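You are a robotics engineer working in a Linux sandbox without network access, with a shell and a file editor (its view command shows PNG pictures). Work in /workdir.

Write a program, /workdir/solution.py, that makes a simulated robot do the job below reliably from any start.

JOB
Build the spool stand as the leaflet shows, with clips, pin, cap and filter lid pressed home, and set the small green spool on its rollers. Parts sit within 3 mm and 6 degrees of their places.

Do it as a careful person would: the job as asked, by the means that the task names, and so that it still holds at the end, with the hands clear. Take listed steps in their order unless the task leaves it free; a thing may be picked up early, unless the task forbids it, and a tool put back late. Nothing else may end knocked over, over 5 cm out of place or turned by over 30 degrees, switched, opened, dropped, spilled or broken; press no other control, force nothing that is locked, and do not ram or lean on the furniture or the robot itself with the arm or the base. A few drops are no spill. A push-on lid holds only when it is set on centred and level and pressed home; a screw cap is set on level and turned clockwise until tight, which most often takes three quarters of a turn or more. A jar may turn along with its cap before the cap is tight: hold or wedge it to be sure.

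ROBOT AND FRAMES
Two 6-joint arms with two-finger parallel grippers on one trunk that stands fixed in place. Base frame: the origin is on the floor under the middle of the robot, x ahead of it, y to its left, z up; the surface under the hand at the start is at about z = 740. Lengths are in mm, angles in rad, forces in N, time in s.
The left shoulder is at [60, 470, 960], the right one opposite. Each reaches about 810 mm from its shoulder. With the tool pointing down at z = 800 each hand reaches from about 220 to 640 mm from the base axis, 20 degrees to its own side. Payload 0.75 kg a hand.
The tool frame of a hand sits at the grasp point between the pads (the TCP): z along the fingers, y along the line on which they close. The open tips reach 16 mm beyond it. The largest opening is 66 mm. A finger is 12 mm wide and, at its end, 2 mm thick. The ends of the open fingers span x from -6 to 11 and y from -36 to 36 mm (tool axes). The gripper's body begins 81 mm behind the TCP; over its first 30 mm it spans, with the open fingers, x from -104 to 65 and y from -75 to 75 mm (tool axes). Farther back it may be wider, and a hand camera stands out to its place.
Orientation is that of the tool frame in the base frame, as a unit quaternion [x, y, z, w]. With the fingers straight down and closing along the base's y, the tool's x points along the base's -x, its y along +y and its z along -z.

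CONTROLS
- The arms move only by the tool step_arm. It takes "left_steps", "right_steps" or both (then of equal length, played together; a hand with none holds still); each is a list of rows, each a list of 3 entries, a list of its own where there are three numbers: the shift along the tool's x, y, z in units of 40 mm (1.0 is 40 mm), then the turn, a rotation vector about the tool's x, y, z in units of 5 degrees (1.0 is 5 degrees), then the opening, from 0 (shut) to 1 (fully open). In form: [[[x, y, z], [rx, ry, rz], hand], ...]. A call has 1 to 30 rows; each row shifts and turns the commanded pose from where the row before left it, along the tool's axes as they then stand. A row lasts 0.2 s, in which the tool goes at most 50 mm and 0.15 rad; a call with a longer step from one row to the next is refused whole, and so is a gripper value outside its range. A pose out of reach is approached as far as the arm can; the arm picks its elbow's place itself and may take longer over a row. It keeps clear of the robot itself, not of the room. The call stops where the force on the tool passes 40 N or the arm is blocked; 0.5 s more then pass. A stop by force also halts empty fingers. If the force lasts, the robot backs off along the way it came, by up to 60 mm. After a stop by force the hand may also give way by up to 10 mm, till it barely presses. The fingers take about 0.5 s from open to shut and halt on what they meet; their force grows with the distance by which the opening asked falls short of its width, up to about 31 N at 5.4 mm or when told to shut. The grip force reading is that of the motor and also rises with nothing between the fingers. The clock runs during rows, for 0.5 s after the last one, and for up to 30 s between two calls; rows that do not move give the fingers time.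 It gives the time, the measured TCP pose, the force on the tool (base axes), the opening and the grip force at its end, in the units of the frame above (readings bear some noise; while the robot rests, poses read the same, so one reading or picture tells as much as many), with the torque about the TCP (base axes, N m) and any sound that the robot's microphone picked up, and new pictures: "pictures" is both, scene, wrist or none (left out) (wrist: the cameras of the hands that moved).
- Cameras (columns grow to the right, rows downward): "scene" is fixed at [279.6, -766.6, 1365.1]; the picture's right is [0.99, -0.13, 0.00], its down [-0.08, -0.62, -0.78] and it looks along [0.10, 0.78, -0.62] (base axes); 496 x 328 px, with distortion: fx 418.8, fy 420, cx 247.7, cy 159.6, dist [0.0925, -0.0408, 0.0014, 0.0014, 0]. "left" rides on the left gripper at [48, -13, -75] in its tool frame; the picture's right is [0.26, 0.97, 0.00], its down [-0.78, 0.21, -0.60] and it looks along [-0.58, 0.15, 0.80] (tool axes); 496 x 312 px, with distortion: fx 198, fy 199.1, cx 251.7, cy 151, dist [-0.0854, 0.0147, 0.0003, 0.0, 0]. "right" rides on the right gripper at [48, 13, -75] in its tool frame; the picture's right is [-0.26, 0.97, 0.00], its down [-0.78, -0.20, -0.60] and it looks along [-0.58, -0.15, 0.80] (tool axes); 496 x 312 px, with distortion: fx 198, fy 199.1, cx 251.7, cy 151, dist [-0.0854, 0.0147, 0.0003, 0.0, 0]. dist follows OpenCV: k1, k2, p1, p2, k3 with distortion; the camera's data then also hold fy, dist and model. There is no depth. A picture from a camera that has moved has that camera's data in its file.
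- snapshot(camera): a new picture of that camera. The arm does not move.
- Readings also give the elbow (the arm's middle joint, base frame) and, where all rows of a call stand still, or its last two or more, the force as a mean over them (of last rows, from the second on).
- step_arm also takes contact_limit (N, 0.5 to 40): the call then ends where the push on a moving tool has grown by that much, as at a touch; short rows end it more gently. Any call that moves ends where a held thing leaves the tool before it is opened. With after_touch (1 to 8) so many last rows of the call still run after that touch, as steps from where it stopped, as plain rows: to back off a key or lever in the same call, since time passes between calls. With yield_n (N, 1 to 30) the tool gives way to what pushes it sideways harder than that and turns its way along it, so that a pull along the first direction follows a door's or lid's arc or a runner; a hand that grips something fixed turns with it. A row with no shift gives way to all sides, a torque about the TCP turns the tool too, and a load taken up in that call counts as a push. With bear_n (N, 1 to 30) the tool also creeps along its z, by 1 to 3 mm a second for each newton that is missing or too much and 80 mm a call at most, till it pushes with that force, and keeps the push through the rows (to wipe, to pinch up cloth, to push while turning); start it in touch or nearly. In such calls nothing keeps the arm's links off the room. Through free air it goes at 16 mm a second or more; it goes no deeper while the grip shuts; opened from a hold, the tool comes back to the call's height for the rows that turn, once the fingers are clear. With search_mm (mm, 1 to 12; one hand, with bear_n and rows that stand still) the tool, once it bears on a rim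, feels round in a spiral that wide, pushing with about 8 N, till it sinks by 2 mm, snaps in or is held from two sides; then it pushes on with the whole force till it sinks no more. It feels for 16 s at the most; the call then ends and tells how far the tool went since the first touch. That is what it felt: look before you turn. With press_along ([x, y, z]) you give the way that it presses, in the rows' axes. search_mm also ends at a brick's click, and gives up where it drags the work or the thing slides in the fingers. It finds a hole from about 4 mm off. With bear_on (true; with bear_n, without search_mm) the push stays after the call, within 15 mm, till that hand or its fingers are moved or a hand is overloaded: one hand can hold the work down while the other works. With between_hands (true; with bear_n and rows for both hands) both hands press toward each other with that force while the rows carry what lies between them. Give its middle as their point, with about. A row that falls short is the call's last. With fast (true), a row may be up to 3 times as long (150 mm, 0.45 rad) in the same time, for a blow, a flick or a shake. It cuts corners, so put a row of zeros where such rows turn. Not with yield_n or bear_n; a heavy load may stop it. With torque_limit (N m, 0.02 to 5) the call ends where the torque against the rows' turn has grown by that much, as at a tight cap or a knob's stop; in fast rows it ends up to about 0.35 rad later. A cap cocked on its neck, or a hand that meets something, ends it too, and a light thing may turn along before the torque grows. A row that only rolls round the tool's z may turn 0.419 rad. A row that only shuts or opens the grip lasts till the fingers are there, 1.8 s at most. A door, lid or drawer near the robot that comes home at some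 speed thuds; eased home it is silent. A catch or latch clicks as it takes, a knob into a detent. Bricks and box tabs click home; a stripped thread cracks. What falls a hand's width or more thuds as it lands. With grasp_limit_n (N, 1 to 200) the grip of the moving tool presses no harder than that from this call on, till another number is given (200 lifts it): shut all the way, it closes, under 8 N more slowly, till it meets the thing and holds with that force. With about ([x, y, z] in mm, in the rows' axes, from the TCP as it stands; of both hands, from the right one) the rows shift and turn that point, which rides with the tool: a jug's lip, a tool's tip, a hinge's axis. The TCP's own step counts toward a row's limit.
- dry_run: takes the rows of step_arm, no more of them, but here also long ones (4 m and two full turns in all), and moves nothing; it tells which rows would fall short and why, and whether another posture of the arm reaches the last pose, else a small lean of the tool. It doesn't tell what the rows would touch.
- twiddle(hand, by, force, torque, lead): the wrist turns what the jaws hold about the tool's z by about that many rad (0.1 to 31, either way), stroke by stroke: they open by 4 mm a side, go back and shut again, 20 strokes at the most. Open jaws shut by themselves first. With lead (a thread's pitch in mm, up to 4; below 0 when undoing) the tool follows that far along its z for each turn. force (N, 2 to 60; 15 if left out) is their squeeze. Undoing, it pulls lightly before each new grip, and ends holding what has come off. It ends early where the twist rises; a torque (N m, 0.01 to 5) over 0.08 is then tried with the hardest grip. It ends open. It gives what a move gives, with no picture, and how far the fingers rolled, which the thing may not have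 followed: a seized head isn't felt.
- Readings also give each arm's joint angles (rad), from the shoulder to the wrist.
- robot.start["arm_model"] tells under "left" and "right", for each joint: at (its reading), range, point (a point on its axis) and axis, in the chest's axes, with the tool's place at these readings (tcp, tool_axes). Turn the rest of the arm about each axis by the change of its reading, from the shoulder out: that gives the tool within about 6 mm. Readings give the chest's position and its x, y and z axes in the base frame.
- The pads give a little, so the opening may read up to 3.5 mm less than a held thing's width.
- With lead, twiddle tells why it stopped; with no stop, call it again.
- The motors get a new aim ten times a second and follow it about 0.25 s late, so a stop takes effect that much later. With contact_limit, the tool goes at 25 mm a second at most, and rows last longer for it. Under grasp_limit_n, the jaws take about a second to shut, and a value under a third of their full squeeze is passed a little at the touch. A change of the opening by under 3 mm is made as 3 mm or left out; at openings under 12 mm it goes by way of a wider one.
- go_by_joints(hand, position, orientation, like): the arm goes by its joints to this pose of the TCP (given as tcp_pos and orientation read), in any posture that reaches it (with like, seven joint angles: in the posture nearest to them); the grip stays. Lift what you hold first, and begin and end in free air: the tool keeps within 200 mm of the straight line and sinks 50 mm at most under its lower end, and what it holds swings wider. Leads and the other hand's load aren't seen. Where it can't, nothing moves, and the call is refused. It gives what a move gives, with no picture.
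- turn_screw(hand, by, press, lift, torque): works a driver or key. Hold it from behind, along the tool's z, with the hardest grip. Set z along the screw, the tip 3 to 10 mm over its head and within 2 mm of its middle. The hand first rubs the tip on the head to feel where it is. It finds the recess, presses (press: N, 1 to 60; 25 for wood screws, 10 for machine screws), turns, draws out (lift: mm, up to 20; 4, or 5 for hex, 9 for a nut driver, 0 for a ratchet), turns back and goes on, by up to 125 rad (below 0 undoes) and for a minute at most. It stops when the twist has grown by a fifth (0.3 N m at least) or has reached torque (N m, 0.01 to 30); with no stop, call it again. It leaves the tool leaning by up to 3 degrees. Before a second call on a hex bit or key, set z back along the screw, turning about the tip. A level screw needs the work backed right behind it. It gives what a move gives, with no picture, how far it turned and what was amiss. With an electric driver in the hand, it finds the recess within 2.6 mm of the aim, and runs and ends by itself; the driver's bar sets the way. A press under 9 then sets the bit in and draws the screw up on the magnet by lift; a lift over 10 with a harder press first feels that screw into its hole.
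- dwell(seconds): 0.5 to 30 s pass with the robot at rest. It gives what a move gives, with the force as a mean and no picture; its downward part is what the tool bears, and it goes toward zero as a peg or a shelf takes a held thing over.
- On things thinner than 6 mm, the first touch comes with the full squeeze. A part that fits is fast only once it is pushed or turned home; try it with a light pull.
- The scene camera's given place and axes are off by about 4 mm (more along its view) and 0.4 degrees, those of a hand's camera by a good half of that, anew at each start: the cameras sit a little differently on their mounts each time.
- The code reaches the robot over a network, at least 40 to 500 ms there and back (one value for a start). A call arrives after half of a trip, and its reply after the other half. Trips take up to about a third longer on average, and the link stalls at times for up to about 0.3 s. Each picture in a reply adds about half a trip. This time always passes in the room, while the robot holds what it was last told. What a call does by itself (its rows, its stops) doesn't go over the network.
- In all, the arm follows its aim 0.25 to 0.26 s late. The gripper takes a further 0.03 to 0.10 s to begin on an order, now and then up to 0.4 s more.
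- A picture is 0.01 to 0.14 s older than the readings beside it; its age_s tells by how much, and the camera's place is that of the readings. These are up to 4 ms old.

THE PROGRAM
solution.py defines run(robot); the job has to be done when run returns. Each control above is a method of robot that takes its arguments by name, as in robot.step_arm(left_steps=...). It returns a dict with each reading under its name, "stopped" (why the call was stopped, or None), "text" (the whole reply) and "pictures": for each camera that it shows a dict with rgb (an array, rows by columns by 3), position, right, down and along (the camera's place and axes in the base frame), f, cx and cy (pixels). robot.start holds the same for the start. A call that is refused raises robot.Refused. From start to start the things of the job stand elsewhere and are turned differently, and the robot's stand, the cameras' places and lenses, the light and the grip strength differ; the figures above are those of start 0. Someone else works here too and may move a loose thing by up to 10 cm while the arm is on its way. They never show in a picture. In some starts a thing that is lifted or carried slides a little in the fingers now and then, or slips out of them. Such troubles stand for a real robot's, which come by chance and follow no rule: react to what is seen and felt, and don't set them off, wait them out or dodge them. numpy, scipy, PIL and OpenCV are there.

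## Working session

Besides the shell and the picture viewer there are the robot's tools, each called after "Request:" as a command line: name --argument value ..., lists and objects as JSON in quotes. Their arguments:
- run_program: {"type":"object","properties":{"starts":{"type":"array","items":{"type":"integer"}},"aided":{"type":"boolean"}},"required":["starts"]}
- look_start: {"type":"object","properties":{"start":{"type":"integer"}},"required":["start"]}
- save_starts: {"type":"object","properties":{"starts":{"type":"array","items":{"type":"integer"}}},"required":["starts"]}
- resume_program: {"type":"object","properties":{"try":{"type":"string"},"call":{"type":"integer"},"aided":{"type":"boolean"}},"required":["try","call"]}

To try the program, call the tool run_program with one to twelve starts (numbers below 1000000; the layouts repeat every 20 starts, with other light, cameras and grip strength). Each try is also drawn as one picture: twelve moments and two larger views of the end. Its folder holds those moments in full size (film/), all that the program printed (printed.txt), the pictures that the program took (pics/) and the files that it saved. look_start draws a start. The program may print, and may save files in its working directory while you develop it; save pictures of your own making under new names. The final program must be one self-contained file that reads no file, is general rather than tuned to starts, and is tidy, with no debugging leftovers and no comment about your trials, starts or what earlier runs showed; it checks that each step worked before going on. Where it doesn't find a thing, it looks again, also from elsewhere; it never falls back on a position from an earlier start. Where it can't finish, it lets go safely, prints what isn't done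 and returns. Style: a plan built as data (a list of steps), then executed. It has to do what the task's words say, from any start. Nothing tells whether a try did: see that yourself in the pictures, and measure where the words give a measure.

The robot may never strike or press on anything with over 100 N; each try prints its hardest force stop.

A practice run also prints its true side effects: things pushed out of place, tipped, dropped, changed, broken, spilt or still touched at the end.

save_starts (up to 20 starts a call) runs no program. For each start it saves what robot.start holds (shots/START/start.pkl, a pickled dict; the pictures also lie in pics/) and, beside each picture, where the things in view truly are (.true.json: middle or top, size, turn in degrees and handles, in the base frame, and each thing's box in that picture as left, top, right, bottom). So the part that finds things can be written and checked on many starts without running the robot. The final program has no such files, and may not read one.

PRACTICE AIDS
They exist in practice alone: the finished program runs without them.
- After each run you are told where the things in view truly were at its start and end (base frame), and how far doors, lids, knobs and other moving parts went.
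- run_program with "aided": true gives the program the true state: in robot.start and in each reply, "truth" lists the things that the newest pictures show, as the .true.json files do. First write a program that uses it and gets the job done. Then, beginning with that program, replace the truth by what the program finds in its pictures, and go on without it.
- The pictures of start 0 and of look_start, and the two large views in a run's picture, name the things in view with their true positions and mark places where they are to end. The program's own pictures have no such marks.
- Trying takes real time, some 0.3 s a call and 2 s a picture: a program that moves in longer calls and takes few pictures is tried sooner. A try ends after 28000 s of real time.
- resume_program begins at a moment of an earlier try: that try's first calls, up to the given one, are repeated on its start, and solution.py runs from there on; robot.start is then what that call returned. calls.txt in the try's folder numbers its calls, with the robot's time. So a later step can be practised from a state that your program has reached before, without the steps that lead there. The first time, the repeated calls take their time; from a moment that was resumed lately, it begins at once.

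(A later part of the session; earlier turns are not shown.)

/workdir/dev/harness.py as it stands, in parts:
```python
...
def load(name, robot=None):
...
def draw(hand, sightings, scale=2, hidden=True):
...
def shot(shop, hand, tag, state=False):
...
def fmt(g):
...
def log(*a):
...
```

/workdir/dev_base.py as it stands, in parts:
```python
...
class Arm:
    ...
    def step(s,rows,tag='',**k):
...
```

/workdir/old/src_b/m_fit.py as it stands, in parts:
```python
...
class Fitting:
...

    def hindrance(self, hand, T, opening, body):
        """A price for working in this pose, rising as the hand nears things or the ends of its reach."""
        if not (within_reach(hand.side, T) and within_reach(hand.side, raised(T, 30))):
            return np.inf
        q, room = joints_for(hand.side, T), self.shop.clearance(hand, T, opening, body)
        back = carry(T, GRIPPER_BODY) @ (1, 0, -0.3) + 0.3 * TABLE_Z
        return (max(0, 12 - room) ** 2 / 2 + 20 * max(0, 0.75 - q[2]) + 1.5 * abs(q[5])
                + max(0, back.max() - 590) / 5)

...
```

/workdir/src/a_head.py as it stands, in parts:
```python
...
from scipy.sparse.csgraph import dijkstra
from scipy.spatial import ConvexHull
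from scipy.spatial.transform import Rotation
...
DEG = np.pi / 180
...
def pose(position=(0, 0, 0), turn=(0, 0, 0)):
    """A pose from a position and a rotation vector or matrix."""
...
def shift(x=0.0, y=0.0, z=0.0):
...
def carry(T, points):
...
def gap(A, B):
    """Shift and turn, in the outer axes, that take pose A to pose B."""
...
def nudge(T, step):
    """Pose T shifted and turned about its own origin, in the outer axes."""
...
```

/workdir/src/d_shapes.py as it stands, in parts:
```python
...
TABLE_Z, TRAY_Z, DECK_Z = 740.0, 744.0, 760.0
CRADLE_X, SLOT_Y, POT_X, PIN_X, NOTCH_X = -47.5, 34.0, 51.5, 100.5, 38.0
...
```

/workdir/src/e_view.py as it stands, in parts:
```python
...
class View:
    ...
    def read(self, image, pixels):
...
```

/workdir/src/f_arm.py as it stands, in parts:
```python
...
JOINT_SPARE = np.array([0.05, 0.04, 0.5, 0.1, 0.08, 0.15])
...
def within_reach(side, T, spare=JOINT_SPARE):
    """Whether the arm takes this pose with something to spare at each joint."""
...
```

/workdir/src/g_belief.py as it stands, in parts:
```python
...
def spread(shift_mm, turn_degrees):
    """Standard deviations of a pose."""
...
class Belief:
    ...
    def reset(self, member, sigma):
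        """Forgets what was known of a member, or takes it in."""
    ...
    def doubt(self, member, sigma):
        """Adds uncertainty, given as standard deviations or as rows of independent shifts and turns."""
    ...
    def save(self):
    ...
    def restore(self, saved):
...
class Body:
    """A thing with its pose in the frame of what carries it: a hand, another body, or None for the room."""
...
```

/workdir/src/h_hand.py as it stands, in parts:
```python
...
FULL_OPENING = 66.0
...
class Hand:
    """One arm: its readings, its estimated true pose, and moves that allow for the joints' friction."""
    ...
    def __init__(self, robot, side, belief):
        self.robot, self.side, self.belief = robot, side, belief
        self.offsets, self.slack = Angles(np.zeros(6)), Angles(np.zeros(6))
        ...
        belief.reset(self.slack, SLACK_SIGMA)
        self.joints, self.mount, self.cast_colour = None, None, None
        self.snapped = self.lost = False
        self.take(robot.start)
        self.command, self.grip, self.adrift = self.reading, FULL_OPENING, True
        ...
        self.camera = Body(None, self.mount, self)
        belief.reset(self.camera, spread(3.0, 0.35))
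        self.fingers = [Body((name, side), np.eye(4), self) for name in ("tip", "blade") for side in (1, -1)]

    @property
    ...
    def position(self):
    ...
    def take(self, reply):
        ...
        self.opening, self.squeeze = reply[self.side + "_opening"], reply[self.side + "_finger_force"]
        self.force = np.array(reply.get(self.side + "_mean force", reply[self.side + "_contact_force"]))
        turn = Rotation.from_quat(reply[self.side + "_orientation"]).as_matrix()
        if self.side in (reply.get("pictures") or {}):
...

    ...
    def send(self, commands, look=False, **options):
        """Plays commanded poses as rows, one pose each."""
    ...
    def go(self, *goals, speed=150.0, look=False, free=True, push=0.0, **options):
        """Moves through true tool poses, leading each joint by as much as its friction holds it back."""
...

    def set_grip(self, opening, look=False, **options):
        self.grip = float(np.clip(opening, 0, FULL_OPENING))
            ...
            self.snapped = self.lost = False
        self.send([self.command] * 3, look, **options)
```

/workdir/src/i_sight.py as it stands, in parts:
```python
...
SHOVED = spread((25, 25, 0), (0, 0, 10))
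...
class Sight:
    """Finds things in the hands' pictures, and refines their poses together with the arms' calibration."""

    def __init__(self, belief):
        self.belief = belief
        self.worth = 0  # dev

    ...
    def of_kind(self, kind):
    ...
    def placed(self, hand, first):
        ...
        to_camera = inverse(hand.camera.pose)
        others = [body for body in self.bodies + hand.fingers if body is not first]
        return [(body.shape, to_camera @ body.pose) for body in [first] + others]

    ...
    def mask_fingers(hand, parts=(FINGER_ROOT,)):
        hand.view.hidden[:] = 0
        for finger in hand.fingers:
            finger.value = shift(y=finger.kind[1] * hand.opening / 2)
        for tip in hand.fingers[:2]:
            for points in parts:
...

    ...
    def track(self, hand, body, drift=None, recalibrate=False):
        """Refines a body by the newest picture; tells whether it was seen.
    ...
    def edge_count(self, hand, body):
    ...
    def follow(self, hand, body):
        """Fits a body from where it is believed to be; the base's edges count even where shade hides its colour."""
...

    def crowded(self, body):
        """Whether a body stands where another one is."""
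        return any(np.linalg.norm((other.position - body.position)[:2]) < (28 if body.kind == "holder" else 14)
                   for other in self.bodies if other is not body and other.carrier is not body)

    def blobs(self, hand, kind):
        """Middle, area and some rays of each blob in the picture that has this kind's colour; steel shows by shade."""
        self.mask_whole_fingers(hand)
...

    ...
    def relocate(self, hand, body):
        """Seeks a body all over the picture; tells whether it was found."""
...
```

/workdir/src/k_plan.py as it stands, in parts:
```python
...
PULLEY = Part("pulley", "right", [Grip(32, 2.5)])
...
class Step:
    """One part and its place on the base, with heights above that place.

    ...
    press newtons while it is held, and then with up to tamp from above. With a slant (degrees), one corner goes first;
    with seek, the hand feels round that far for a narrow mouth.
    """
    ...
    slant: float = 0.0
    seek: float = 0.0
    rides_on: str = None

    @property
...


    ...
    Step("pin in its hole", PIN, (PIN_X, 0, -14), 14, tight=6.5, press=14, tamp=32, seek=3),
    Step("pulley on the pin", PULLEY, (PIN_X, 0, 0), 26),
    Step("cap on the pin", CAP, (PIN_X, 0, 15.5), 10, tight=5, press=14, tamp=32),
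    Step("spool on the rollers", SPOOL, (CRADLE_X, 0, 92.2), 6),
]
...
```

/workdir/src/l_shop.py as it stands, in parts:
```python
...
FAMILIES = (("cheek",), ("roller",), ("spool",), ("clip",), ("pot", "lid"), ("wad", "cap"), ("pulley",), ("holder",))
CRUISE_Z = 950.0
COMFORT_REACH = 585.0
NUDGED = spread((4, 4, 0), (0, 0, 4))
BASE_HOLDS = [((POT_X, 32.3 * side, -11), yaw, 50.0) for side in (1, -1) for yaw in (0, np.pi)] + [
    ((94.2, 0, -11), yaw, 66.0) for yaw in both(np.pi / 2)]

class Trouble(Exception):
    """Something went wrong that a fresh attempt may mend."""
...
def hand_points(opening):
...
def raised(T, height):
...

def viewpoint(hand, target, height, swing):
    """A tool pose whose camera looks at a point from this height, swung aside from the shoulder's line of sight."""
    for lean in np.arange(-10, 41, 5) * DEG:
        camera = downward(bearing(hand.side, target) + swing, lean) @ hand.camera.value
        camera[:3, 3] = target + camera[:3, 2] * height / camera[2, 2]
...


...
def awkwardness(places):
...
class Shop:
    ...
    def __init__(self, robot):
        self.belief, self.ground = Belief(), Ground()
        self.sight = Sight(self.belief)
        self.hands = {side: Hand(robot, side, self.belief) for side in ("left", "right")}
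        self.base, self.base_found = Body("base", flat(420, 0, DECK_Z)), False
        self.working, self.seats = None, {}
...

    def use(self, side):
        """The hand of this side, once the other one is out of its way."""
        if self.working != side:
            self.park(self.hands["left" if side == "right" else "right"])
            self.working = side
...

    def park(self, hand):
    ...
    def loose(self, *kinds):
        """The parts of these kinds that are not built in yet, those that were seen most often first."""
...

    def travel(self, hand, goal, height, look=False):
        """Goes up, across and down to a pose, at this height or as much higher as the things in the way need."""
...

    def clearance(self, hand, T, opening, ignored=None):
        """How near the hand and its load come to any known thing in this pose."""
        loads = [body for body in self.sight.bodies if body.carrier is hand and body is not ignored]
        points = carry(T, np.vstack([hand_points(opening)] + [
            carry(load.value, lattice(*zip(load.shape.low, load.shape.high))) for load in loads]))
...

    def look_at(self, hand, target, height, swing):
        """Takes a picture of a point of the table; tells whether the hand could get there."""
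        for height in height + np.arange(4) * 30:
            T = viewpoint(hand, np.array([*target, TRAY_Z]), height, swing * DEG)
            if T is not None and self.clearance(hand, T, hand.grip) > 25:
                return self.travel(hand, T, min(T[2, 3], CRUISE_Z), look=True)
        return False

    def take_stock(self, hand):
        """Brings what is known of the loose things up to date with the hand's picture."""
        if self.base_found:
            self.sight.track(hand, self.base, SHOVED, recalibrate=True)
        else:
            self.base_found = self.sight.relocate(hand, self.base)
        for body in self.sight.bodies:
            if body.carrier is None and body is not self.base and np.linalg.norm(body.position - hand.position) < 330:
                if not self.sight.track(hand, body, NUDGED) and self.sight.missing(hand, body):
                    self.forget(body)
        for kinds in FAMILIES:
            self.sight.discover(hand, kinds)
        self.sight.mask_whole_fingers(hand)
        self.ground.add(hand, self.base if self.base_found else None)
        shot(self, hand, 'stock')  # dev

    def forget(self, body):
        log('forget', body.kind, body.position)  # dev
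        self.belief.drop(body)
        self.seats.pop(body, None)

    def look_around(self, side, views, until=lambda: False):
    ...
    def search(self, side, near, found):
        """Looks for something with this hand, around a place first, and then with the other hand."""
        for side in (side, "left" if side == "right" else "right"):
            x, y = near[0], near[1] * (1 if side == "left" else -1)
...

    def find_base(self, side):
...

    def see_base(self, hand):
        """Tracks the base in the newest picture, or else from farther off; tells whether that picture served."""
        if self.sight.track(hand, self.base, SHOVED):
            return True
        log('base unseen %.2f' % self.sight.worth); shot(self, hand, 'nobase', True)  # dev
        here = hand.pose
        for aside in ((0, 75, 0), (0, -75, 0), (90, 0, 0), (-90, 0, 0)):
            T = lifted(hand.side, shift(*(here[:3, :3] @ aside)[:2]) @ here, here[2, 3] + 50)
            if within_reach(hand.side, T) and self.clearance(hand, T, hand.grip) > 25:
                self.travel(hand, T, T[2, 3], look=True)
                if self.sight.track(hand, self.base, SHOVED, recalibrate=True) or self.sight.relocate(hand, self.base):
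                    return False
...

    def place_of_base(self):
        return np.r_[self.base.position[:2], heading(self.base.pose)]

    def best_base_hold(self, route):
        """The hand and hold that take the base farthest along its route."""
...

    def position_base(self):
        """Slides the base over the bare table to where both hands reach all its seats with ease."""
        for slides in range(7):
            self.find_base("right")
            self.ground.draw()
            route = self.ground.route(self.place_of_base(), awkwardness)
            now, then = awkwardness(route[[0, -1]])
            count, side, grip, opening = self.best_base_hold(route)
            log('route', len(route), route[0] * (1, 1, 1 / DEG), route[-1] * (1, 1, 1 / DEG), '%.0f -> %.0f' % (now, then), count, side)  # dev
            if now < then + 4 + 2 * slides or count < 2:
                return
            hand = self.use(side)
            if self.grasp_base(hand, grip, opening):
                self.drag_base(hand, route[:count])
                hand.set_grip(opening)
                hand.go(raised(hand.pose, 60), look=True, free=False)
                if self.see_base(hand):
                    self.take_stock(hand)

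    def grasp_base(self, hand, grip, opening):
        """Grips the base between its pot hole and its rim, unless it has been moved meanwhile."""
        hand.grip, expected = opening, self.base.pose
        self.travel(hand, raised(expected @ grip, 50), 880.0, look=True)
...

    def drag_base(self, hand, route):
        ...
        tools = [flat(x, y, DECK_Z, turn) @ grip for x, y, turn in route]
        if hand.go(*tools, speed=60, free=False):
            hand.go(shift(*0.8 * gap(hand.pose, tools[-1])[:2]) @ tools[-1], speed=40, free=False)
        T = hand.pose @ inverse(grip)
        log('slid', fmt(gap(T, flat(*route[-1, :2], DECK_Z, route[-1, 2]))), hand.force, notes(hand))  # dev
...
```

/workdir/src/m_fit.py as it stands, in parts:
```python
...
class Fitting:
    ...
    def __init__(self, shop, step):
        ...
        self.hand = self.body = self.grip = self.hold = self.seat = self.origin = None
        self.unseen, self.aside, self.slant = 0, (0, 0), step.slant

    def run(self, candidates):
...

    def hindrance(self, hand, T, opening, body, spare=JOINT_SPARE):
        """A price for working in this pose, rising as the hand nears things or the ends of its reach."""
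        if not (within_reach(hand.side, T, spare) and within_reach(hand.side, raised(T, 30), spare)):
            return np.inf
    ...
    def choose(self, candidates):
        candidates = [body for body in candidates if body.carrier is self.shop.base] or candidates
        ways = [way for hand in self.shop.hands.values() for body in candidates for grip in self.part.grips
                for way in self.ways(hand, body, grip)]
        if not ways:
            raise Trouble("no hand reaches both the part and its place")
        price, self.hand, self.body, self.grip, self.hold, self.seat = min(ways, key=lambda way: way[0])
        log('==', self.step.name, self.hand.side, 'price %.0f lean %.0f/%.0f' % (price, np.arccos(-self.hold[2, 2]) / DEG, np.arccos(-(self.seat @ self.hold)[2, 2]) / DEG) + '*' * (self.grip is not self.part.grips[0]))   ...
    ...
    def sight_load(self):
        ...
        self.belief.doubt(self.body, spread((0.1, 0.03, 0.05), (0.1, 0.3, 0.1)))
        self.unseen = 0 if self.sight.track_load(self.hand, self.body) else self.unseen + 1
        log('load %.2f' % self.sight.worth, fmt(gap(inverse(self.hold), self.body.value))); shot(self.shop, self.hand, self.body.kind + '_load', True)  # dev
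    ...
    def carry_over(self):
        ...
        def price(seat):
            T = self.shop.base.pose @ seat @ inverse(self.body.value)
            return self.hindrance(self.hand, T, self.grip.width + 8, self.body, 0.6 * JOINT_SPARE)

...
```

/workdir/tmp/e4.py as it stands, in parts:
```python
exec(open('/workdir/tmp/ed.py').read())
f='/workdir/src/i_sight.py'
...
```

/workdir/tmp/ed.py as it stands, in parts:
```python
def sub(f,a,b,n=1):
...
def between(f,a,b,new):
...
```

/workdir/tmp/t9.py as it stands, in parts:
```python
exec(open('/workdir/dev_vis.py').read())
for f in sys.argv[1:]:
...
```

```bash
cd /workdir; python3 - <<'E'
import glob,cv2,numpy as np
fs=[sorted(glob.glob(f'runs/032_start{s}/*spool_seat.jpg'))[-1] for s in (36,37,38,41,43,44,46)]+[sorted(glob.glob(f'runs/032_start{s}/*spool_left.jpg'))[-1] for s in (38,44)]
ims=[cv2.resize(cv2.imread(f),None,fx=.5,fy=.5,interpolation=cv2.INTER_AREA) for f in fs]
cv2.imwrite('tmp/m.png',np.vstack([np.hstack(ims[i:i+3]) for i in (0,3,6)]))
E
cat > tmp/final.py <<'E'
import pickle,sys,glob,re,numpy as np
# last true place of each part in the base's frame
np.set_printoptions(suppress=True,precision=0,linewidth=200)
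for d in sorted(sum([glob.glob(f'/workdir/runs/{a}*/') for a in sys.argv[1:]],[])):
    R=pickle.load(open(d+'replies.pkl','rb'));base=sp=None
    for c,name,k,r in R[1:]:
        for t in r.get('truth') or []:
            if t['name']=='spool stand base': base=t
            if 'green' in t['name']: sp=t
    a=np.radians(base['yaw']);p=np.array(sp['centre'])-base['centre']
    print(d[14:-1],'spool x %.1f y %.1f z %.0f yaw %.0f'%(p[0]*np.cos(a)+p[1]*np.sin(a)+47.5,-p[0]*np.sin(a)+p[1]*np.cos(a),sp['centre'][2],(sp['yaw']-base['yaw']+90)%180-90),sp['tilt'])
E
python3 tmp/final.py 030 032; grep -A30 '== spool' runs/032_start46/printed.txt | cut -c1-120
```

```text
030_start22 spool x -0.4 y 1.1 z 851 yaw 0 22
030_start29 spool x 0.4 y 2.6 z 851 yaw 0 3
030_start32 spool x 1.4 y -0.3 z 851 yaw -4 2
030_start33 spool x -39.8 y 336.9 z 814 yaw -65 1
030_start34 spool x -1.2 y 1.2 z 851 yaw -1 12
030_start35 spool x 0.3 y 2.0 z 851 yaw 0 1
032_start36 spool x 0.0 y 2.2 z 851 yaw 0 32
032_start37 spool x 0.4 y -2.6 z 851 yaw 0 2
032_start38 spool x 0.4 y -1.4 z 851 yaw 0 1
032_start39 spool x -25.7 y 324.4 z 773 yaw -18 92
032_start40 spool x -42.7 y 350.7 z 814 yaw -56 2
032_start41 spool x 0.6 y 0.9 z 851 yaw 0 1
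032_start43 spool x 1.8 y -0.2 z 851 yaw -3 2
032_start44 spool x -0.4 y 3.9 z 851 yaw 0 22
032_start46 spool x -1.9 y -1.7 z 851 yaw 3 3
032_start47 spool x 50.1 y 340.8 z 814 yaw -64 1
300 == spool on the rollers left price 6 lean 5/5
302 hover True 0.98 [-2.5 3.4 0.1 | 0.0 -0.0 0.2]
303 around True 0.98 [-0.9 -1.9 -0.1 | -0.2 -0.0 -0.6]
305 shut 44.7 25.9 True 0.98 [-0.3 -0.3 0.7 | -0.2 0.2 -0.1]
307 base unseen 0.00
309 seat 0.00 [-3.4 -2.7 48.8 | -0.8 -0.4 -0.6]
309 load 0.92 [-0.3 -0.5 -0.6 | 0.1 -0.2 0.2]
310 seat 0.00 [2.2 1.5 12.9 | 0.0 -0.1 0.3]
311 try 2.5 [0.7 1.4 3.1 | -0.1 -0.1 0.4] [ 5.4 -7.6  7.5] 
312 try 2.5 [-0.2 1.0 3.0 | -0.1 0.2 0.3] [-6.1  7.3  6. ] 
313 seat 0.00 [-2.2 3.5 26.3 | 1.0 0.9 0.1]
313 load 0.91 [-0.3 -0.5 -0.6 | 0.2 -0.2 0.1]
314 seat 0.00 [1.6 0.2 13.2 | -0.1 -0.2 0.0]
315 try 2.5 [1.1 0.3 4.1 | -0.3 -0.3 0.1] [ 4.7 -6.7  5. ] 
316 try 2.5 [-1.7 0.3 2.3 | 0.3 0.2 -0.0] [-11.9  15.7  -1.8] 
319 left True 1.00 [-4.6 -2.5 0.8 | 2.1 0.4 3.8] 
The spool stand is built and the spool is on its rollers.
.
```

View /workdir/tmp/m.png

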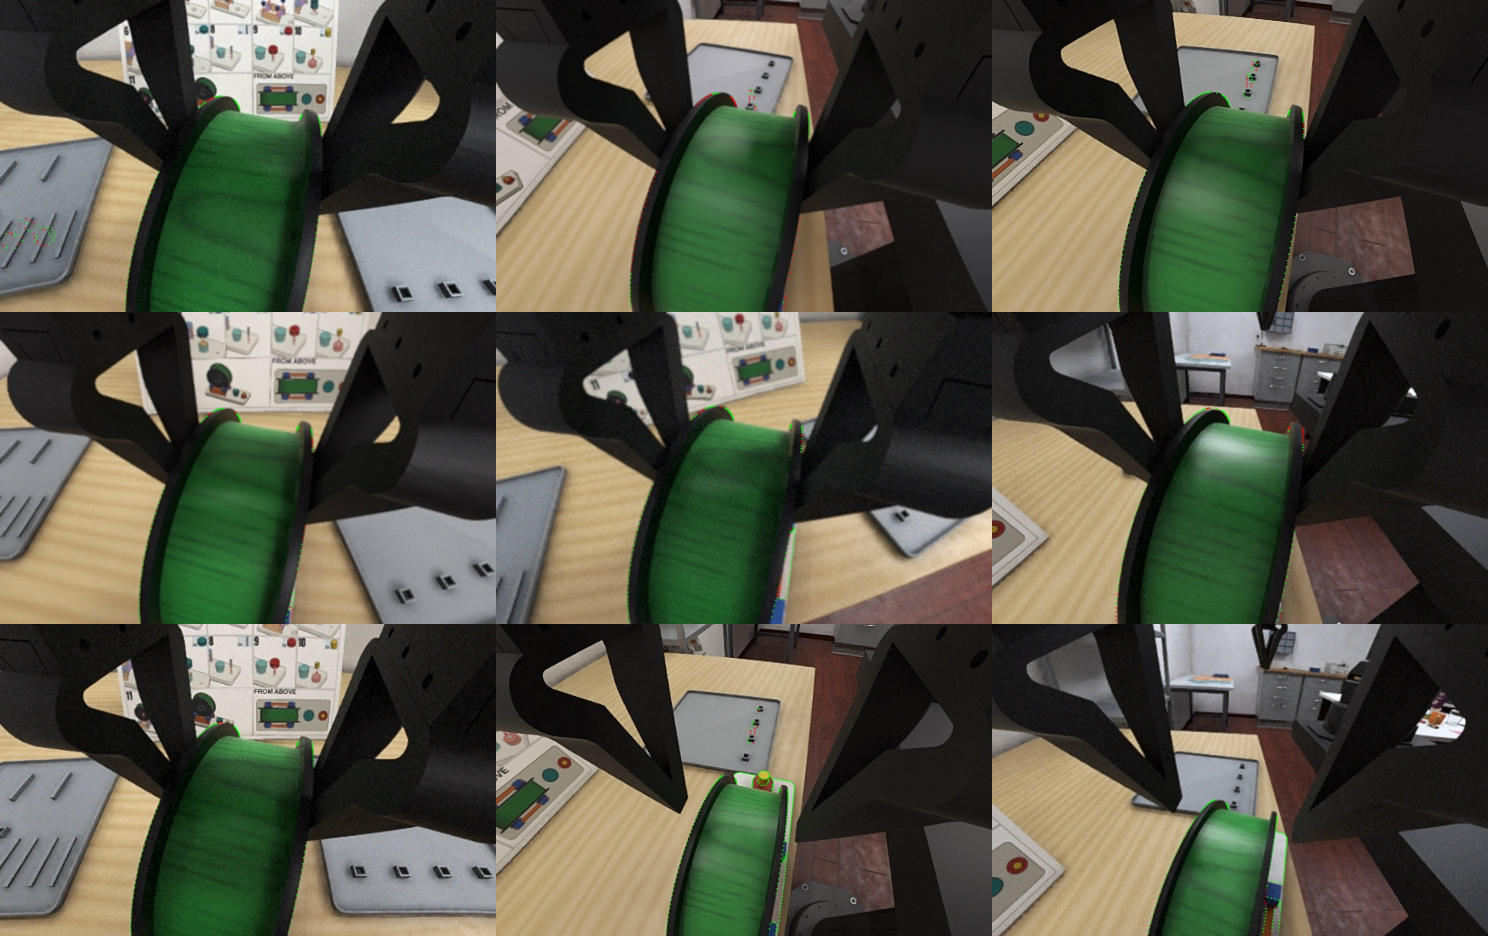

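```bash
cd /workdir; grep -A22 '== spool' runs/032_start38/printed.txt | grep -v found | cut -c1-130; python3 tmp/tr.py 032_start38 green 282 316 | cut -c1-150; grep -B1 -A12 '144 == clip' runs/032_start37/printed.txt | cut -c1-150;  python3 tmp/tr.py 032_start37 clip 145 152 | cut -c1-330
```

```text
276 == spool on the rollers left price 4 lean 0/0
278 hover True 0.97 [-0.4 0.2 -0.0 | -0.0 0.0 0.1]
279 around True 0.99 [0.5 -0.2 1.0 | -0.0 -0.1 0.3]
281 shut 44.5 33.3 True 0.95 [-0.3 0.5 -0.5 | 0.0 0.3 0.1]
283 base unseen 0.00
302 forget holder [416.  278.9 744. ]
304 forget holder [255.2  69.1 744. ]
316 seat 0.00 [-2.5 1.6 40.6 | 0.2 0.1 0.1]
282 step l [507.6, 297.6, 884.6] 44.5 [([507.0, 301.0, 837.0], -85.0)] 
283 step l [343.4, -8.1, 942.8] 44.5 [([343.0, -7.0, 894.0], -88.0)] 
284 step l [393.1, 34.9, 984.2] 44.5 [([393.0, 37.0, 935.0], -87.0)] 
285 step l [267.7, -13.0, 983.4] 44.5 [([268.0, -11.0, 934.0], -89.0)] 
286 step l [338.9, 82.0, 996.4] 44.5 [([340.0, 84.0, 948.0], -88.0)] 
287 step l [305.3, -15.2, 996.4] 44.5 [([305.0, -14.0, 947.0], -88.0)] 
288 step l [260.3, 27.6, 970.6] 44.5 [([255.0, 36.0, 923.0], -61.0)] 
289 step l [219.3, -38.0, 957.0] 44.5 [([212.0, -38.0, 908.0], -21.0)] 
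290 step l [327.3, 66.6, 974.7] 44.5 [([330.0, 76.0, 929.0], -101.0)] 
291 step l [243.6, 50.8, 958.8] 44.5 [([236.0, 57.0, 911.0], -44.0)] 
292 step l [305.8, 106.5, 958.8] 44.5 [([308.0, 116.0, 913.0], -94.0)] 
293 step l [360.3, 109.2, 958.3] 44.5 [([361.0, 119.0, 912.0], -90.0)] 
294 step l [322.9, 66.3, 966.4] 44.5 [([317.0, 74.0, 919.0], -52.0)] 
295 step l [271.8, -7.5, 981.7] 44.5 [([265.0, -8.0, 932.0], -13.0)] 
296 step l [357.2, 36.6, 958.7] 44.5 [([351.0, 39.0, 910.0], -32.0)] 
297 step l [448.1, 94.8, 907.8] 44.5 [([448.0, 100.0, 860.0], -82.0)] 
298 step l [261.1, 174.4, 898.7] 44.5 [([254.0, 180.0, 851.0], -34.0)] 
299 step l [300.0, 220.7, 894.7] 44.5 [([301.0, 231.0, 849.0], -83.0)] 
300 step l [408.2, 155.9, 895.2] 44.5 [([398.0, 159.0, 848.0], -22.0)] 
301 step l [430.8, 225.4, 923.5] 44.5 [([428.0, 235.0, 878.0], -71.0)] 
302 step l [257.5, 298.9, 901.0] 44.5 [([249.0, 303.0, 854.0], -16.0)] 
303 step l [279.7, 354.0, 898.6] 44.5 [([278.0, 364.0, 853.0], -66.0)] 
304 step l [314.1, 309.2, 950.2] 44.5 [([306.0, 316.0, 904.0], -25.0)] 
305 step l [356.7, 371.8, 935.2] 44.5 [([354.0, 383.0, 890.0], -64.0)] 
306 step l [369.4, 239.6, 945.8] 44.5 [([360.0, 237.0, 898.0], 17.0)] 
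307 step l [392.0, 274.8, 929.0] 44.5 [([382.0, 277.0, 882.0], -6.0)] 
308 step l [401.2, 364.9, 956.7] 44.5 [([397.0, 375.0, 911.0], -56.0)] 
309 step l [266.2, 406.0, 900.9] 44.5 [([256.0, 407.0, 855.0], 10.0)] 
310 step l [262.0, 474.3, 893.5] 44.5 [([255.0, 484.0, 849.0], -38.0)] 
311 step l [401.3, 399.3, 921.0] 44.5 [([390.0, 399.0, 875.0], 12.0)] 
312 step l [412.3, 472.1, 898.1] 44.5 [([405.0, 480.0, 853.0], -38.0)] 
313 step l [328.2, 375.3, 1003.5] 44.5 [([327.0, 377.0, 957.0], 1.0)] 
314 step r [286.9, -98.3, 875.5] 28.1 [([327.0, 377.0, 957.0], 1.0)] 
315 step r [327.5, -374.7, 1003.6] 28.1 [([326.0, 377.0, 956.0], 1.0)] 
316 step l [346.2, -6.5, 940.9] 44.5 [([346.0, -6.0, 892.0], -88.0)] 
144 left True 0.93 [-0.1 0.0 1.0 | 0.5 0.6 -1.2] snapped
144 == clip over an axle right price 21 lean 0/0
145 found clip [ 316.1 -397.2  744. ] 0.91 0.94
145 hover True 0.89 [-0.1 -0.6 -0.1 | -0.0 -0.0 -2.0]
146 around False 0.00 [-0.2 1.3 0.8 | 0.4 -0.3 0.0]
148 shut 20.2 5.1 True 0.53 [0.7 0.3 -0.9 | 0.0 -1.1 -3.9]
151 forget clip [ 316.2 -397.6  744.1]
clip over an axle, attempt 1: the part is not in the fingers
154 found clip [ 316.1 -397.1  744. ] 1.00 0.91
154 == clip over an axle right price 21 lean 0/0
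155 found clip [ 316.1 -397.4  744. ] 0.78 0.93
155 hover True 0.78 [0.0 -0.3 0.0 | 0.0 -0.0 -2.3]
156 around False 0.00 [2.3 2.0 0.7 | 0.3 -0.3 0.1]
159 shut 12.9 29.0 True 0.78 [-1.0 -0.9 0.4 | -0.1 -0.5 0.8]
145 step r [322.4, -386.1, 828.3] 35.8 [([307.0, 47.0, 798.0], -98.0), ([375.0, 38.0, 798.0], -98.0), ([297.0, -28.0, 798.0], -99.0), ([318.0, -395.0, 756.0], -102.0)] 
146 step r [318.7, -390.5, 772.6] 35.8 [([307.0, 47.0, 798.0], -98.0), ([375.0, 38.0, 798.0], -98.0), ([297.0, -28.0, 798.0], -99.0), ([318.0, -395.0, 756.0], -102.0)] 
147 step r [318.5, -389.8, 773.7] 35.8 [([307.0, 47.0, 798.0], -98.0), ([375.0, 38.0, 798.0], -98.0), ([297.0, -28.0, 798.0], -99.0), ([318.0, -395.0, 756.0], -102.0)] 
148 step r [317.9, -390.0, 774.4] 20.2 [([307.0, 47.0, 798.0], -98.0), ([375.0, 38.0, 798.0], -98.0), ([297.0, -28.0, 798.0], -99.0), ([317.0, -395.0, 756.0], -105.0)] stopped in row 1 (right hand): the force on the tool passed its limit at 40 N (the readings are from after the
149 step r [317.7, -390.2, 774.6] 12.9 [([307.0, 47.0, 798.0], -98.0), ([375.0, 38.0, 798.0], -98.0), ([297.0, -28.0, 798.0], -99.0), ([317.0, -395.0, 756.0], -104.0)] 
150 step r [318.9, -389.9, 775.0] 25.9 [([307.0, 47.0, 798.0], -98.0), ([375.0, 38.0, 798.0], -98.0), ([297.0, -28.0, 798.0], -99.0), ([317.0, -395.0, 756.0], -104.0)] 
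151 step r [321.5, -389.2, 822.6] 25.9 [([307.0, 47.0, 798.0], -98.0), ([375.0, 38.0, 798.0], -98.0), ([297.0, -28.0, 798.0], -99.0), ([317.0, -395.0, 756.0], -104.0)] 
152 step r [323.9, -389.0, 881.7] 25.9 [([307.0, 47.0, 798.0], -98.0), ([375.0, 38.0, 798.0], -98.0), ([297.0, -28.0, 798.0], -99.0), ([317.0, -395.0, 756.0], -104.0)] 
```

```bash
cd /workdir; python3 - <<'E'
import glob,cv2,numpy as np,pickle
R={c:r for c,n,k,r in pickle.load(open('runs/032_start38/replies.pkl','rb'))[1:]}
ims=[R[c]['pictures']['left']['rgb'][::-1,::-1,2::-1] for c in (284,285,286,287)]
ims+=[cv2.resize(cv2.imread(f'runs/032_start37/{f}.jpg'),None,fx=.5,fy=.5,interpolation=cv2.INTER_AREA) for f in ('v0145_clip_hover','v0146_clip_around')]
cv2.imwrite('tmp/m.png',np.vstack([np.hstack(ims[i:i+3]) for i in (0,3)]))
E
python3 - <<'E'
exec(open('/workdir/dev_vis.py').read())
for f in ('v0146','v0156'):
    shop=load(f'/workdir/runs/032_start37/{f}_clip_around.pkl');h=shop.hands['right'];S=shop.sight;b=shop.loose('clip')[0];p0=b.pose.copy()
    S.mask_fingers(h)
    for doubts in ({},{b:NUDGED},{b:spread((4,4,2),(0.5,0.5,4))}):
        saved=shop.belief.save()
        for k,v in doubts.items(): shop.belief.doubt(k,v)
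        a=S.follow(h,b);print(f,'%.2f'%a,fmt(gap(p0,b.pose)),S.edge_count(h,b),h.force,h.joints)
        shop.belief.restore(saved)
E
```

```text
v0146 0.49 [0.3 -0.3 -0.1 | 0.0 0.0 0.9] 90 [2.  1.2 3.4] [ 0.31  0.24  2.42 -0.04  0.48 -1.03]
v0146 0.49 [1.4 -0.3 -0.0 | 0.0 0.0 1.1] 90 [2.  1.2 3.4] [ 0.31  0.24  2.42 -0.04  0.48 -1.03]
v0146 0.53 [1.5 0.1 -0.6 | 0.3 -0.1 1.2] 90 [2.  1.2 3.4] [ 0.31  0.24  2.42 -0.04  0.48 -1.03]
v0156 0.50 [0.2 -0.1 -0.1 | 0.0 0.0 0.8] 91 [2.  1.5 3.9] [ 0.31  0.23  2.42 -0.03  0.48 -1.01]
v0156 0.49 [0.4 -0.2 -0.1 | 0.0 0.0 1.2] 92 [2.  1.5 3.9] [ 0.31  0.23  2.42 -0.03  0.48 -1.01]
v0156 0.55 [0.5 0.4 -1.1 | 0.4 0.1 1.4] 89 [2.  1.5 3.9] [ 0.31  0.23  2.42 -0.03  0.48 -1.01]
```

View /workdir/tmp/m.png

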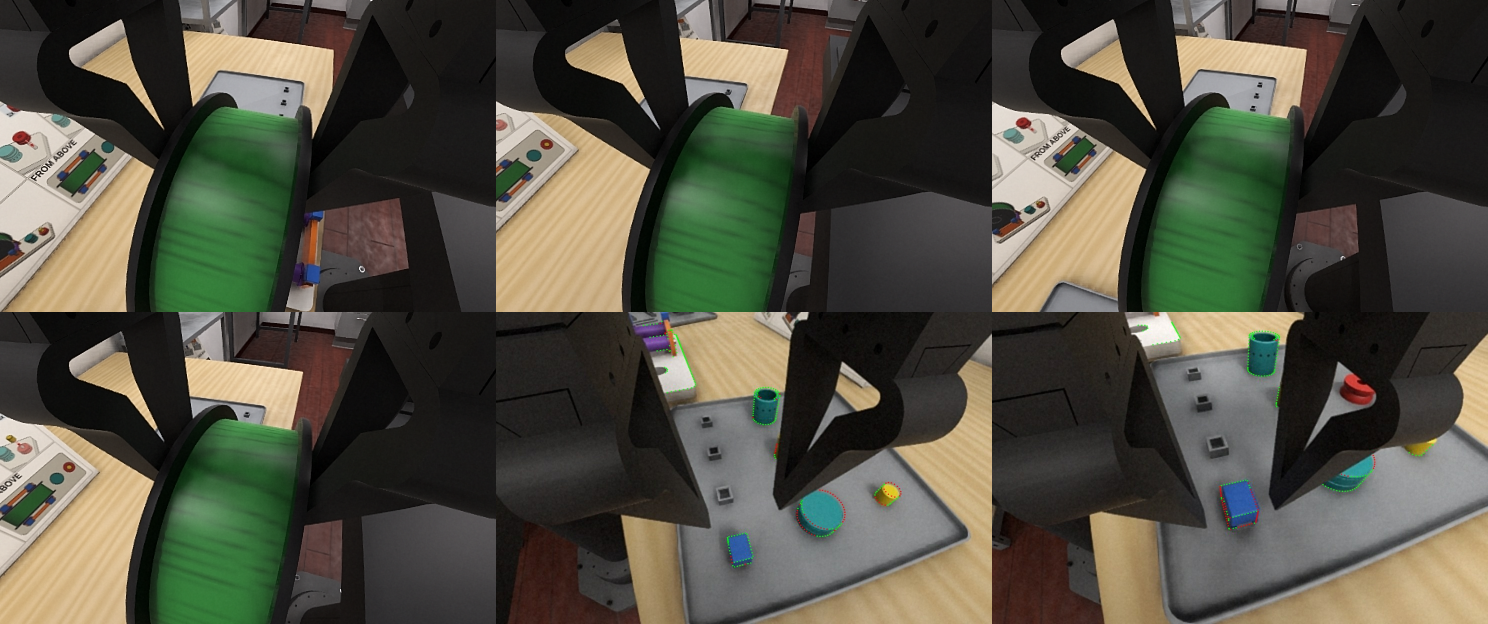

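```bash
cd /workdir; python3 tmp/crop.py clip 36 4 runs/032_start37/v0145_clip_hover.pkl runs/032_start37/v0146_clip_around.pkl runs/032_start37/v0156_clip_around.pkl runs/032_start37/v0159_clip_shut.pkl; python3 - <<'E'
exec(open('/workdir/dev_vis.py').read())
for f in ('v0146','v0156'):
    shop=load(f'/workdir/runs/032_start37/{f}_clip_around.pkl');h=shop.hands['right'];S=shop.sight;b=shop.loose('clip')[0];p0=b.pose.copy()
    S.mask_fingers(h)
    for st in ((0,0,0,0,0,0),(0,0,3,0,0,0),(0,0,-3,0,0,0),(0,0,0,0,0,.15),(0,0,0,0,0,-.15)):
        saved=shop.belief.save()
        b.value=nudge(b.value,np.array(st,float))
        shop.belief.doubt(b,spread(4,5))
        a=S.follow(h,b);print(f,'%.2f'%a,fmt(gap(p0,b.pose)),S.edge_count(h,b))
        shop.belief.restore(saved)
E
```

```text
v0146 0.77 [3.1 2.2 -2.8 | 3.0 -2.9 0.5] 76
v0146 0.74 [2.7 2.0 -2.4 | 2.9 -2.2 0.9] 85
v0146 0.81 [3.2 2.4 -3.1 | 3.1 -3.1 0.6] 75
v0146 0.81 [3.4 2.3 -2.8 | 3.0 -3.5 0.6] 75
v0146 0.84 [3.6 1.7 -1.8 | 2.5 -5.2 -0.7] 75
v0156 0.73 [2.3 2.1 -2.8 | 2.6 -3.6 0.1] 76
v0156 0.60 [0.3 0.2 -0.7 | 0.2 -0.7 0.5] 89
v0156 0.76 [2.4 2.5 -3.6 | 2.8 -3.3 0.4] 76
v0156 0.75 [1.7 2.2 -2.8 | 2.9 -1.8 1.6] 88
v0156 0.79 [2.9 2.0 -2.7 | 2.4 -5.0 -1.1] 58
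```

View /workdir/tmp/m.png

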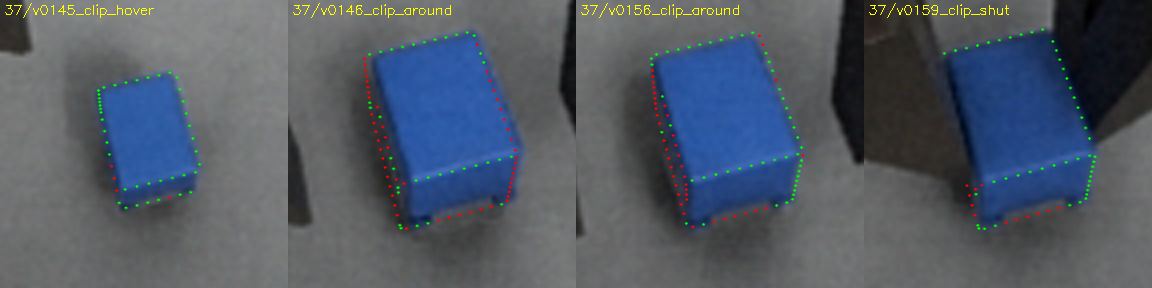

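```bash
cd /workdir; cp -r src old/src_032; cat tmp/ed.py; cat > tmp/p1.py <<'E'
exec(open('/workdir/tmp/ed.py').read())
# ---- hand
sub('h_hand', '''        self.joints, self.mount, self.cast_colour = None, None, None
''', '''        self.joints, self.mount, self.cast_colour = None, None, None
        self.fingers = [Body((name, side), np.eye(4), self) for name in ("tip", "blade") for side in (1, -1)]
''')
sub('h_hand', '''        belief.reset(self.camera, spread(3.0, 0.35))
        self.fingers = [Body((name, side), np.eye(4), self) for name in ("tip", "blade") for side in (1, -1)]
''', '''        belief.reset(self.camera, spread(3.0, 0.35))
''')
sub('h_hand', '''        self.force = np.array(reply.get(self.side + "_mean force", reply[self.side + "_contact_force"]))
''', '''        self.force = np.array(reply.get(self.side + "_mean force", reply[self.side + "_contact_force"]))  # dev
        for finger in self.fingers:
            finger.value = shift(y=finger.kind[1] * self.opening / 2)
''')
sub('h_hand', '''        self.send([self.command] * 3, look, **options)
''', '''        if not self.send([self.command] * 3, look):
            self.send([self.command] * 3, look)
''')
sub('h_hand', 'def set_grip(self, opening, look=False, **options):', 'def set_grip(self, opening, look=False):')
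# ---- sight
sub('i_sight', '''    def __init__(self, belief):
        self.belief = belief
''', '''    def __init__(self, belief, hands):
        self.belief, self.vacated = belief, []
        self.fingers = [finger for hand in hands for finger in hand.fingers]
''')
sub('i_sight', 'self.bodies + hand.fingers if', 'self.bodies + self.fingers if')
sub('i_sight', '''        for finger in hand.fingers:
            finger.value = shift(y=finger.kind[1] * hand.opening / 2)
''', '')
between('i_sight', '    def crowded(self, body):', '    def blobs(', '''    def crowded(self, body):
        """Whether a body stands where another one is, or a supposed holder where the tray has held another part."""
        taken = [(other.position, 28 if body.kind == "holder" else 14) for other in self.bodies
                 if other is not body and other.carrier is not body] + self.vacated * (body.kind == "holder")
        return any(np.linalg.norm((place - body.position)[:2]) < radius for place, radius in taken)

''')
# ---- plan
sub('k_plan', 'Step("pulley on the pin", PULLEY, (PIN_X, 0, 0), 26),', 'Step("pulley on the pin", PULLEY, (PIN_X, 0, 0), 26, fall=3, seek=3),')
sub('k_plan', '(CRADLE_X, 0, 92.2), 6),', '(CRADLE_X, 0, 92.2), 6, within=1.8),')
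sub('k_plan', '''    seek: float = 0.0
''', '''    seek: float = 0.0
    within: float = 0.0
''')
sub('k_plan', '''with seek, the hand feels round that far for a narrow mouth.''', '''with seek, the hand feels round that far for a narrow mouth. A seat with play has to be met within so many mm.''')
# ---- shop
sub('l_shop', '''CRUISE_Z = 950.0
''', '''CRUISE_Z, ABOVE_ALL_Z = 950.0, 912.0
''')
sub('l_shop', '''NUDGED = spread((4, 4, 0), (0, 0, 4))
''', '''NUDGED = spread((4, 4, 0), (0, 0, 4))
STRAYED = spread((4, 4, 2), (0.5, 0.5, 4))
''')
sub('l_shop', '''def viewpoint(hand, target, height, swing):''', '''def viewpoint(hand, target, height, swing, least_lean=-10):''')
sub('l_shop', 'for lean in np.arange(-10, 41, 5) * DEG:\n        camera', 'for lean in np.arange(least_lean, 41, 5) * DEG:\n        camera')
sub('l_shop', '''        self.sight = Sight(self.belief)
        self.hands = {side: Hand(robot, side, self.belief) for side in ("left", "right")}
''', '''        self.hands = {side: Hand(robot, side, self.belief) for side in OTHER}
        self.sight = Sight(self.belief, self.hands.values())
''')
sub('l_shop', 'self.park(self.hands["left" if side == "right" else "right"])', 'self.park(self.hands[OTHER[side]])')
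sub('l_shop', 'for side in (side, "left" if side == "right" else "right"):', 'for side in (side, OTHER[side]):')
sub('l_shop', 'CRUISE_Z, ABOVE_ALL_Z =', 'OTHER = {"left": "right", "right": "left"}\nCRUISE_Z, ABOVE_ALL_Z =')
sub('l_shop', '''        loads = [body for body in self.sight.bodies if body.carrier is hand and body is not ignored]
''', '''        loads = [body for body in self.loads(hand) if body is not ignored]
''')
sub('l_shop', '''    def travel(self''', '''    def loads(self, hand):
        return [body for body in self.sight.bodies if body.carrier is hand]

    def travel(self''')
between('l_shop', '    def look_at(self', '    def take_stock(', '''    def look_at(self, hand, target, height, swing):
        """Takes a picture of a point of the table, from above the spool's height if that might stand anywhere."""
        lowest = TABLE_Z if self.sight.of_kind("spool") else ABOVE_ALL_Z
        for height in height + np.arange(6) * 20:
            T = viewpoint(hand, np.array([*target, TRAY_Z]), height, swing * DEG)
            if T is not None and T[2, 3] > lowest and self.clearance(hand, T, hand.grip) > 25:
                return self.travel(hand, T, min(T[2, 3], CRUISE_Z), look=True)
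        return False

    def watch(self, hand):
        """Has the other hand track the base and this hand's load from a safe distance; tells whether it saw the base."""
        other, target = self.hands[OTHER[hand.side]], np.r_[hand.position[:2], DECK_Z + 40]
        near = KDTree(carry(hand.pose, hand_points(hand.opening)))
        for height in (180, 200, 220):
            T = viewpoint(other, target, height, 0.0, 15)
            if T is not None and near.query(carry(T, hand_points(FULL_OPENING)))[0].min() > 60:
                other.grip, self.working = FULL_OPENING, None
                self.travel(other, T, T[2, 3], look=True)
                seen = self.sight.track(other, self.base, SHOVED) or self.sight.relocate(other, self.base)
                worths = [self.sight.worth]  # dev
                for load in self.loads(hand) * seen:
                    self.belief.doubt(load, spread(0.3, 0.3))
                    self.sight.track(other, load)
                    worths += [self.sight.worth]  # dev
                log('watch', seen, height, np.round(worths, 2).tolist()); shot(self, other, 'watch', True)  # dev
                return seen
        return False

''')
sub('l_shop', 'if not self.sight.track(hand, body, NUDGED) and self.sight.missing', 'if not self.sight.track(hand, body, STRAYED) and self.sight.missing')
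between('l_shop', '    def see_base(self', '    def place_of_base(', '''    def see_base(self, hand):
        """Tracks the base in the newest picture, or else from farther off; tells whether that picture served."""
        if self.sight.track(hand, self.base, SHOVED):
            return True
        log('base unseen %.2f' % self.sight.worth); shot(self, hand, 'nobase', True)  # dev
        if not (self.loads(hand) and self.watch(hand)):
            self.base_found = False
            self.find_base(OTHER[hand.side] if self.loads(hand) else hand.side)
        return False

''')
between('l_shop', '    def position_base(self', '    def grasp_base(', '''    def position_base(self):
        """Slides the base over the bare table to where both hands reach all its seats with ease."""
        worthwhile = 4
        for _ in range(8):
            self.find_base("right")
            self.ground.draw()
            route = self.ground.route(self.place_of_base(), awkwardness)
            now, then = awkwardness(route[[0, -1]])
            count, side, grip, opening = self.best_base_hold(route)
            log('route', len(route), route[0] * (1, 1, 1 / DEG), route[-1] * (1, 1, 1 / DEG), '%.0f -> %.0f' % (now, then), count, side)  # dev
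            if now < then + worthwhile or count < 2:
                return
            hand = self.use(side)
            if self.grasp_base(hand, grip, opening):
                self.drag_base(hand, route[:count])
                hand.set_grip(opening)
                hand.go(raised(hand.pose, 60), look=True, free=False)
                if self.see_base(hand):
                    self.take_stock(hand)
                worthwhile += 2

''')
sub('l_shop', '''        if hand.go(*tools, speed=60, free=False):
            hand.go(shift(*0.8 * gap(hand.pose, tools[-1])[:2]) @ tools[-1], speed=40, free=False)
''', '''        moving, lead = hand.go(*tools, speed=60, free=False), np.zeros(6)
        for _ in range(3):
            behind = gap(hand.pose, tools[-1]) * (1, 1, 0, 0, 0, 1)
            if moving and np.linalg.norm(behind[:2]) > 4:
                lead += 0.8 * behind
                moving = hand.go(nudge(tools[-1], lead), speed=40, free=False)
                log('slid', fmt(gap(hand.pose, tools[-1])), hand.force)  # dev
''')
sub('a_head', 'from scipy.spatial import ConvexHull', 'from scipy.spatial import ConvexHull, KDTree')
# ---- fitting
sub('m_fit', '''        self.unseen, self.aside, self.slant = 0, (0, 0), step.slant
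''', '''        self.unseen, self.aside, self.slant, self.spare = 0, (0, 0), step.slant, JOINT_SPARE
''')
sub('m_fit', 'def hindrance(self, hand, T, opening, body, spare=JOINT_SPARE):', 'def hindrance(self, hand, T, opening, body):')
sub('m_fit', 'within_reach(hand.side, T, spare) and within_reach(hand.side, raised(T, 30), spare)', 'within_reach(hand.side, T, self.spare) and within_reach(hand.side, raised(T, 30), self.spare)')
sub('m_fit', '''        ways = [way for hand in self.shop.hands.values() for body in candidates for grip in self.part.grips
                for way in self.ways(hand, body, grip)]
        if not ways:
            raise Trouble("no hand reaches both the part and its place")
''', '''        for self.spare in np.outer((1, 0.6, 0.3), JOINT_SPARE):
            ways = [way for hand in self.shop.hands.values() for body in candidates for grip in self.part.grips
                    for way in self.ways(hand, body, grip)]
            if ways:
                break
        else:
            raise Trouble("no hand reaches both the part and its place")
        self.spare = 0.6 * self.spare
''')
sub('m_fit', 'self.body, 0.6 * JOINT_SPARE)', 'self.body)')
E
grep -n "def sub" -A8 tmp/ed.py
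```

```text
def sub(f,a,b,n=1):
    s=open(f).read();assert s.count(a)>=1,(f,a);open(f,'w').write(s.replace(a,b,n))
def between(f,a,b,new):
    s=open(f).read();i=s.index(a);j=s.index(b,i+1) if b else len(s);open(f,'w').write(s[:i]+new+s[j:])
1:def sub(f,a,b,n=1):
2-    s=open(f).read();assert s.count(a)>=1,(f,a);open(f,'w').write(s.replace(a,b,n))
3-def between(f,a,b,new):
4-    s=open(f).read();i=s.index(a);j=s.index(b,i+1) if b else len(s);open(f,'w').write(s[:i]+new+s[j:])
```

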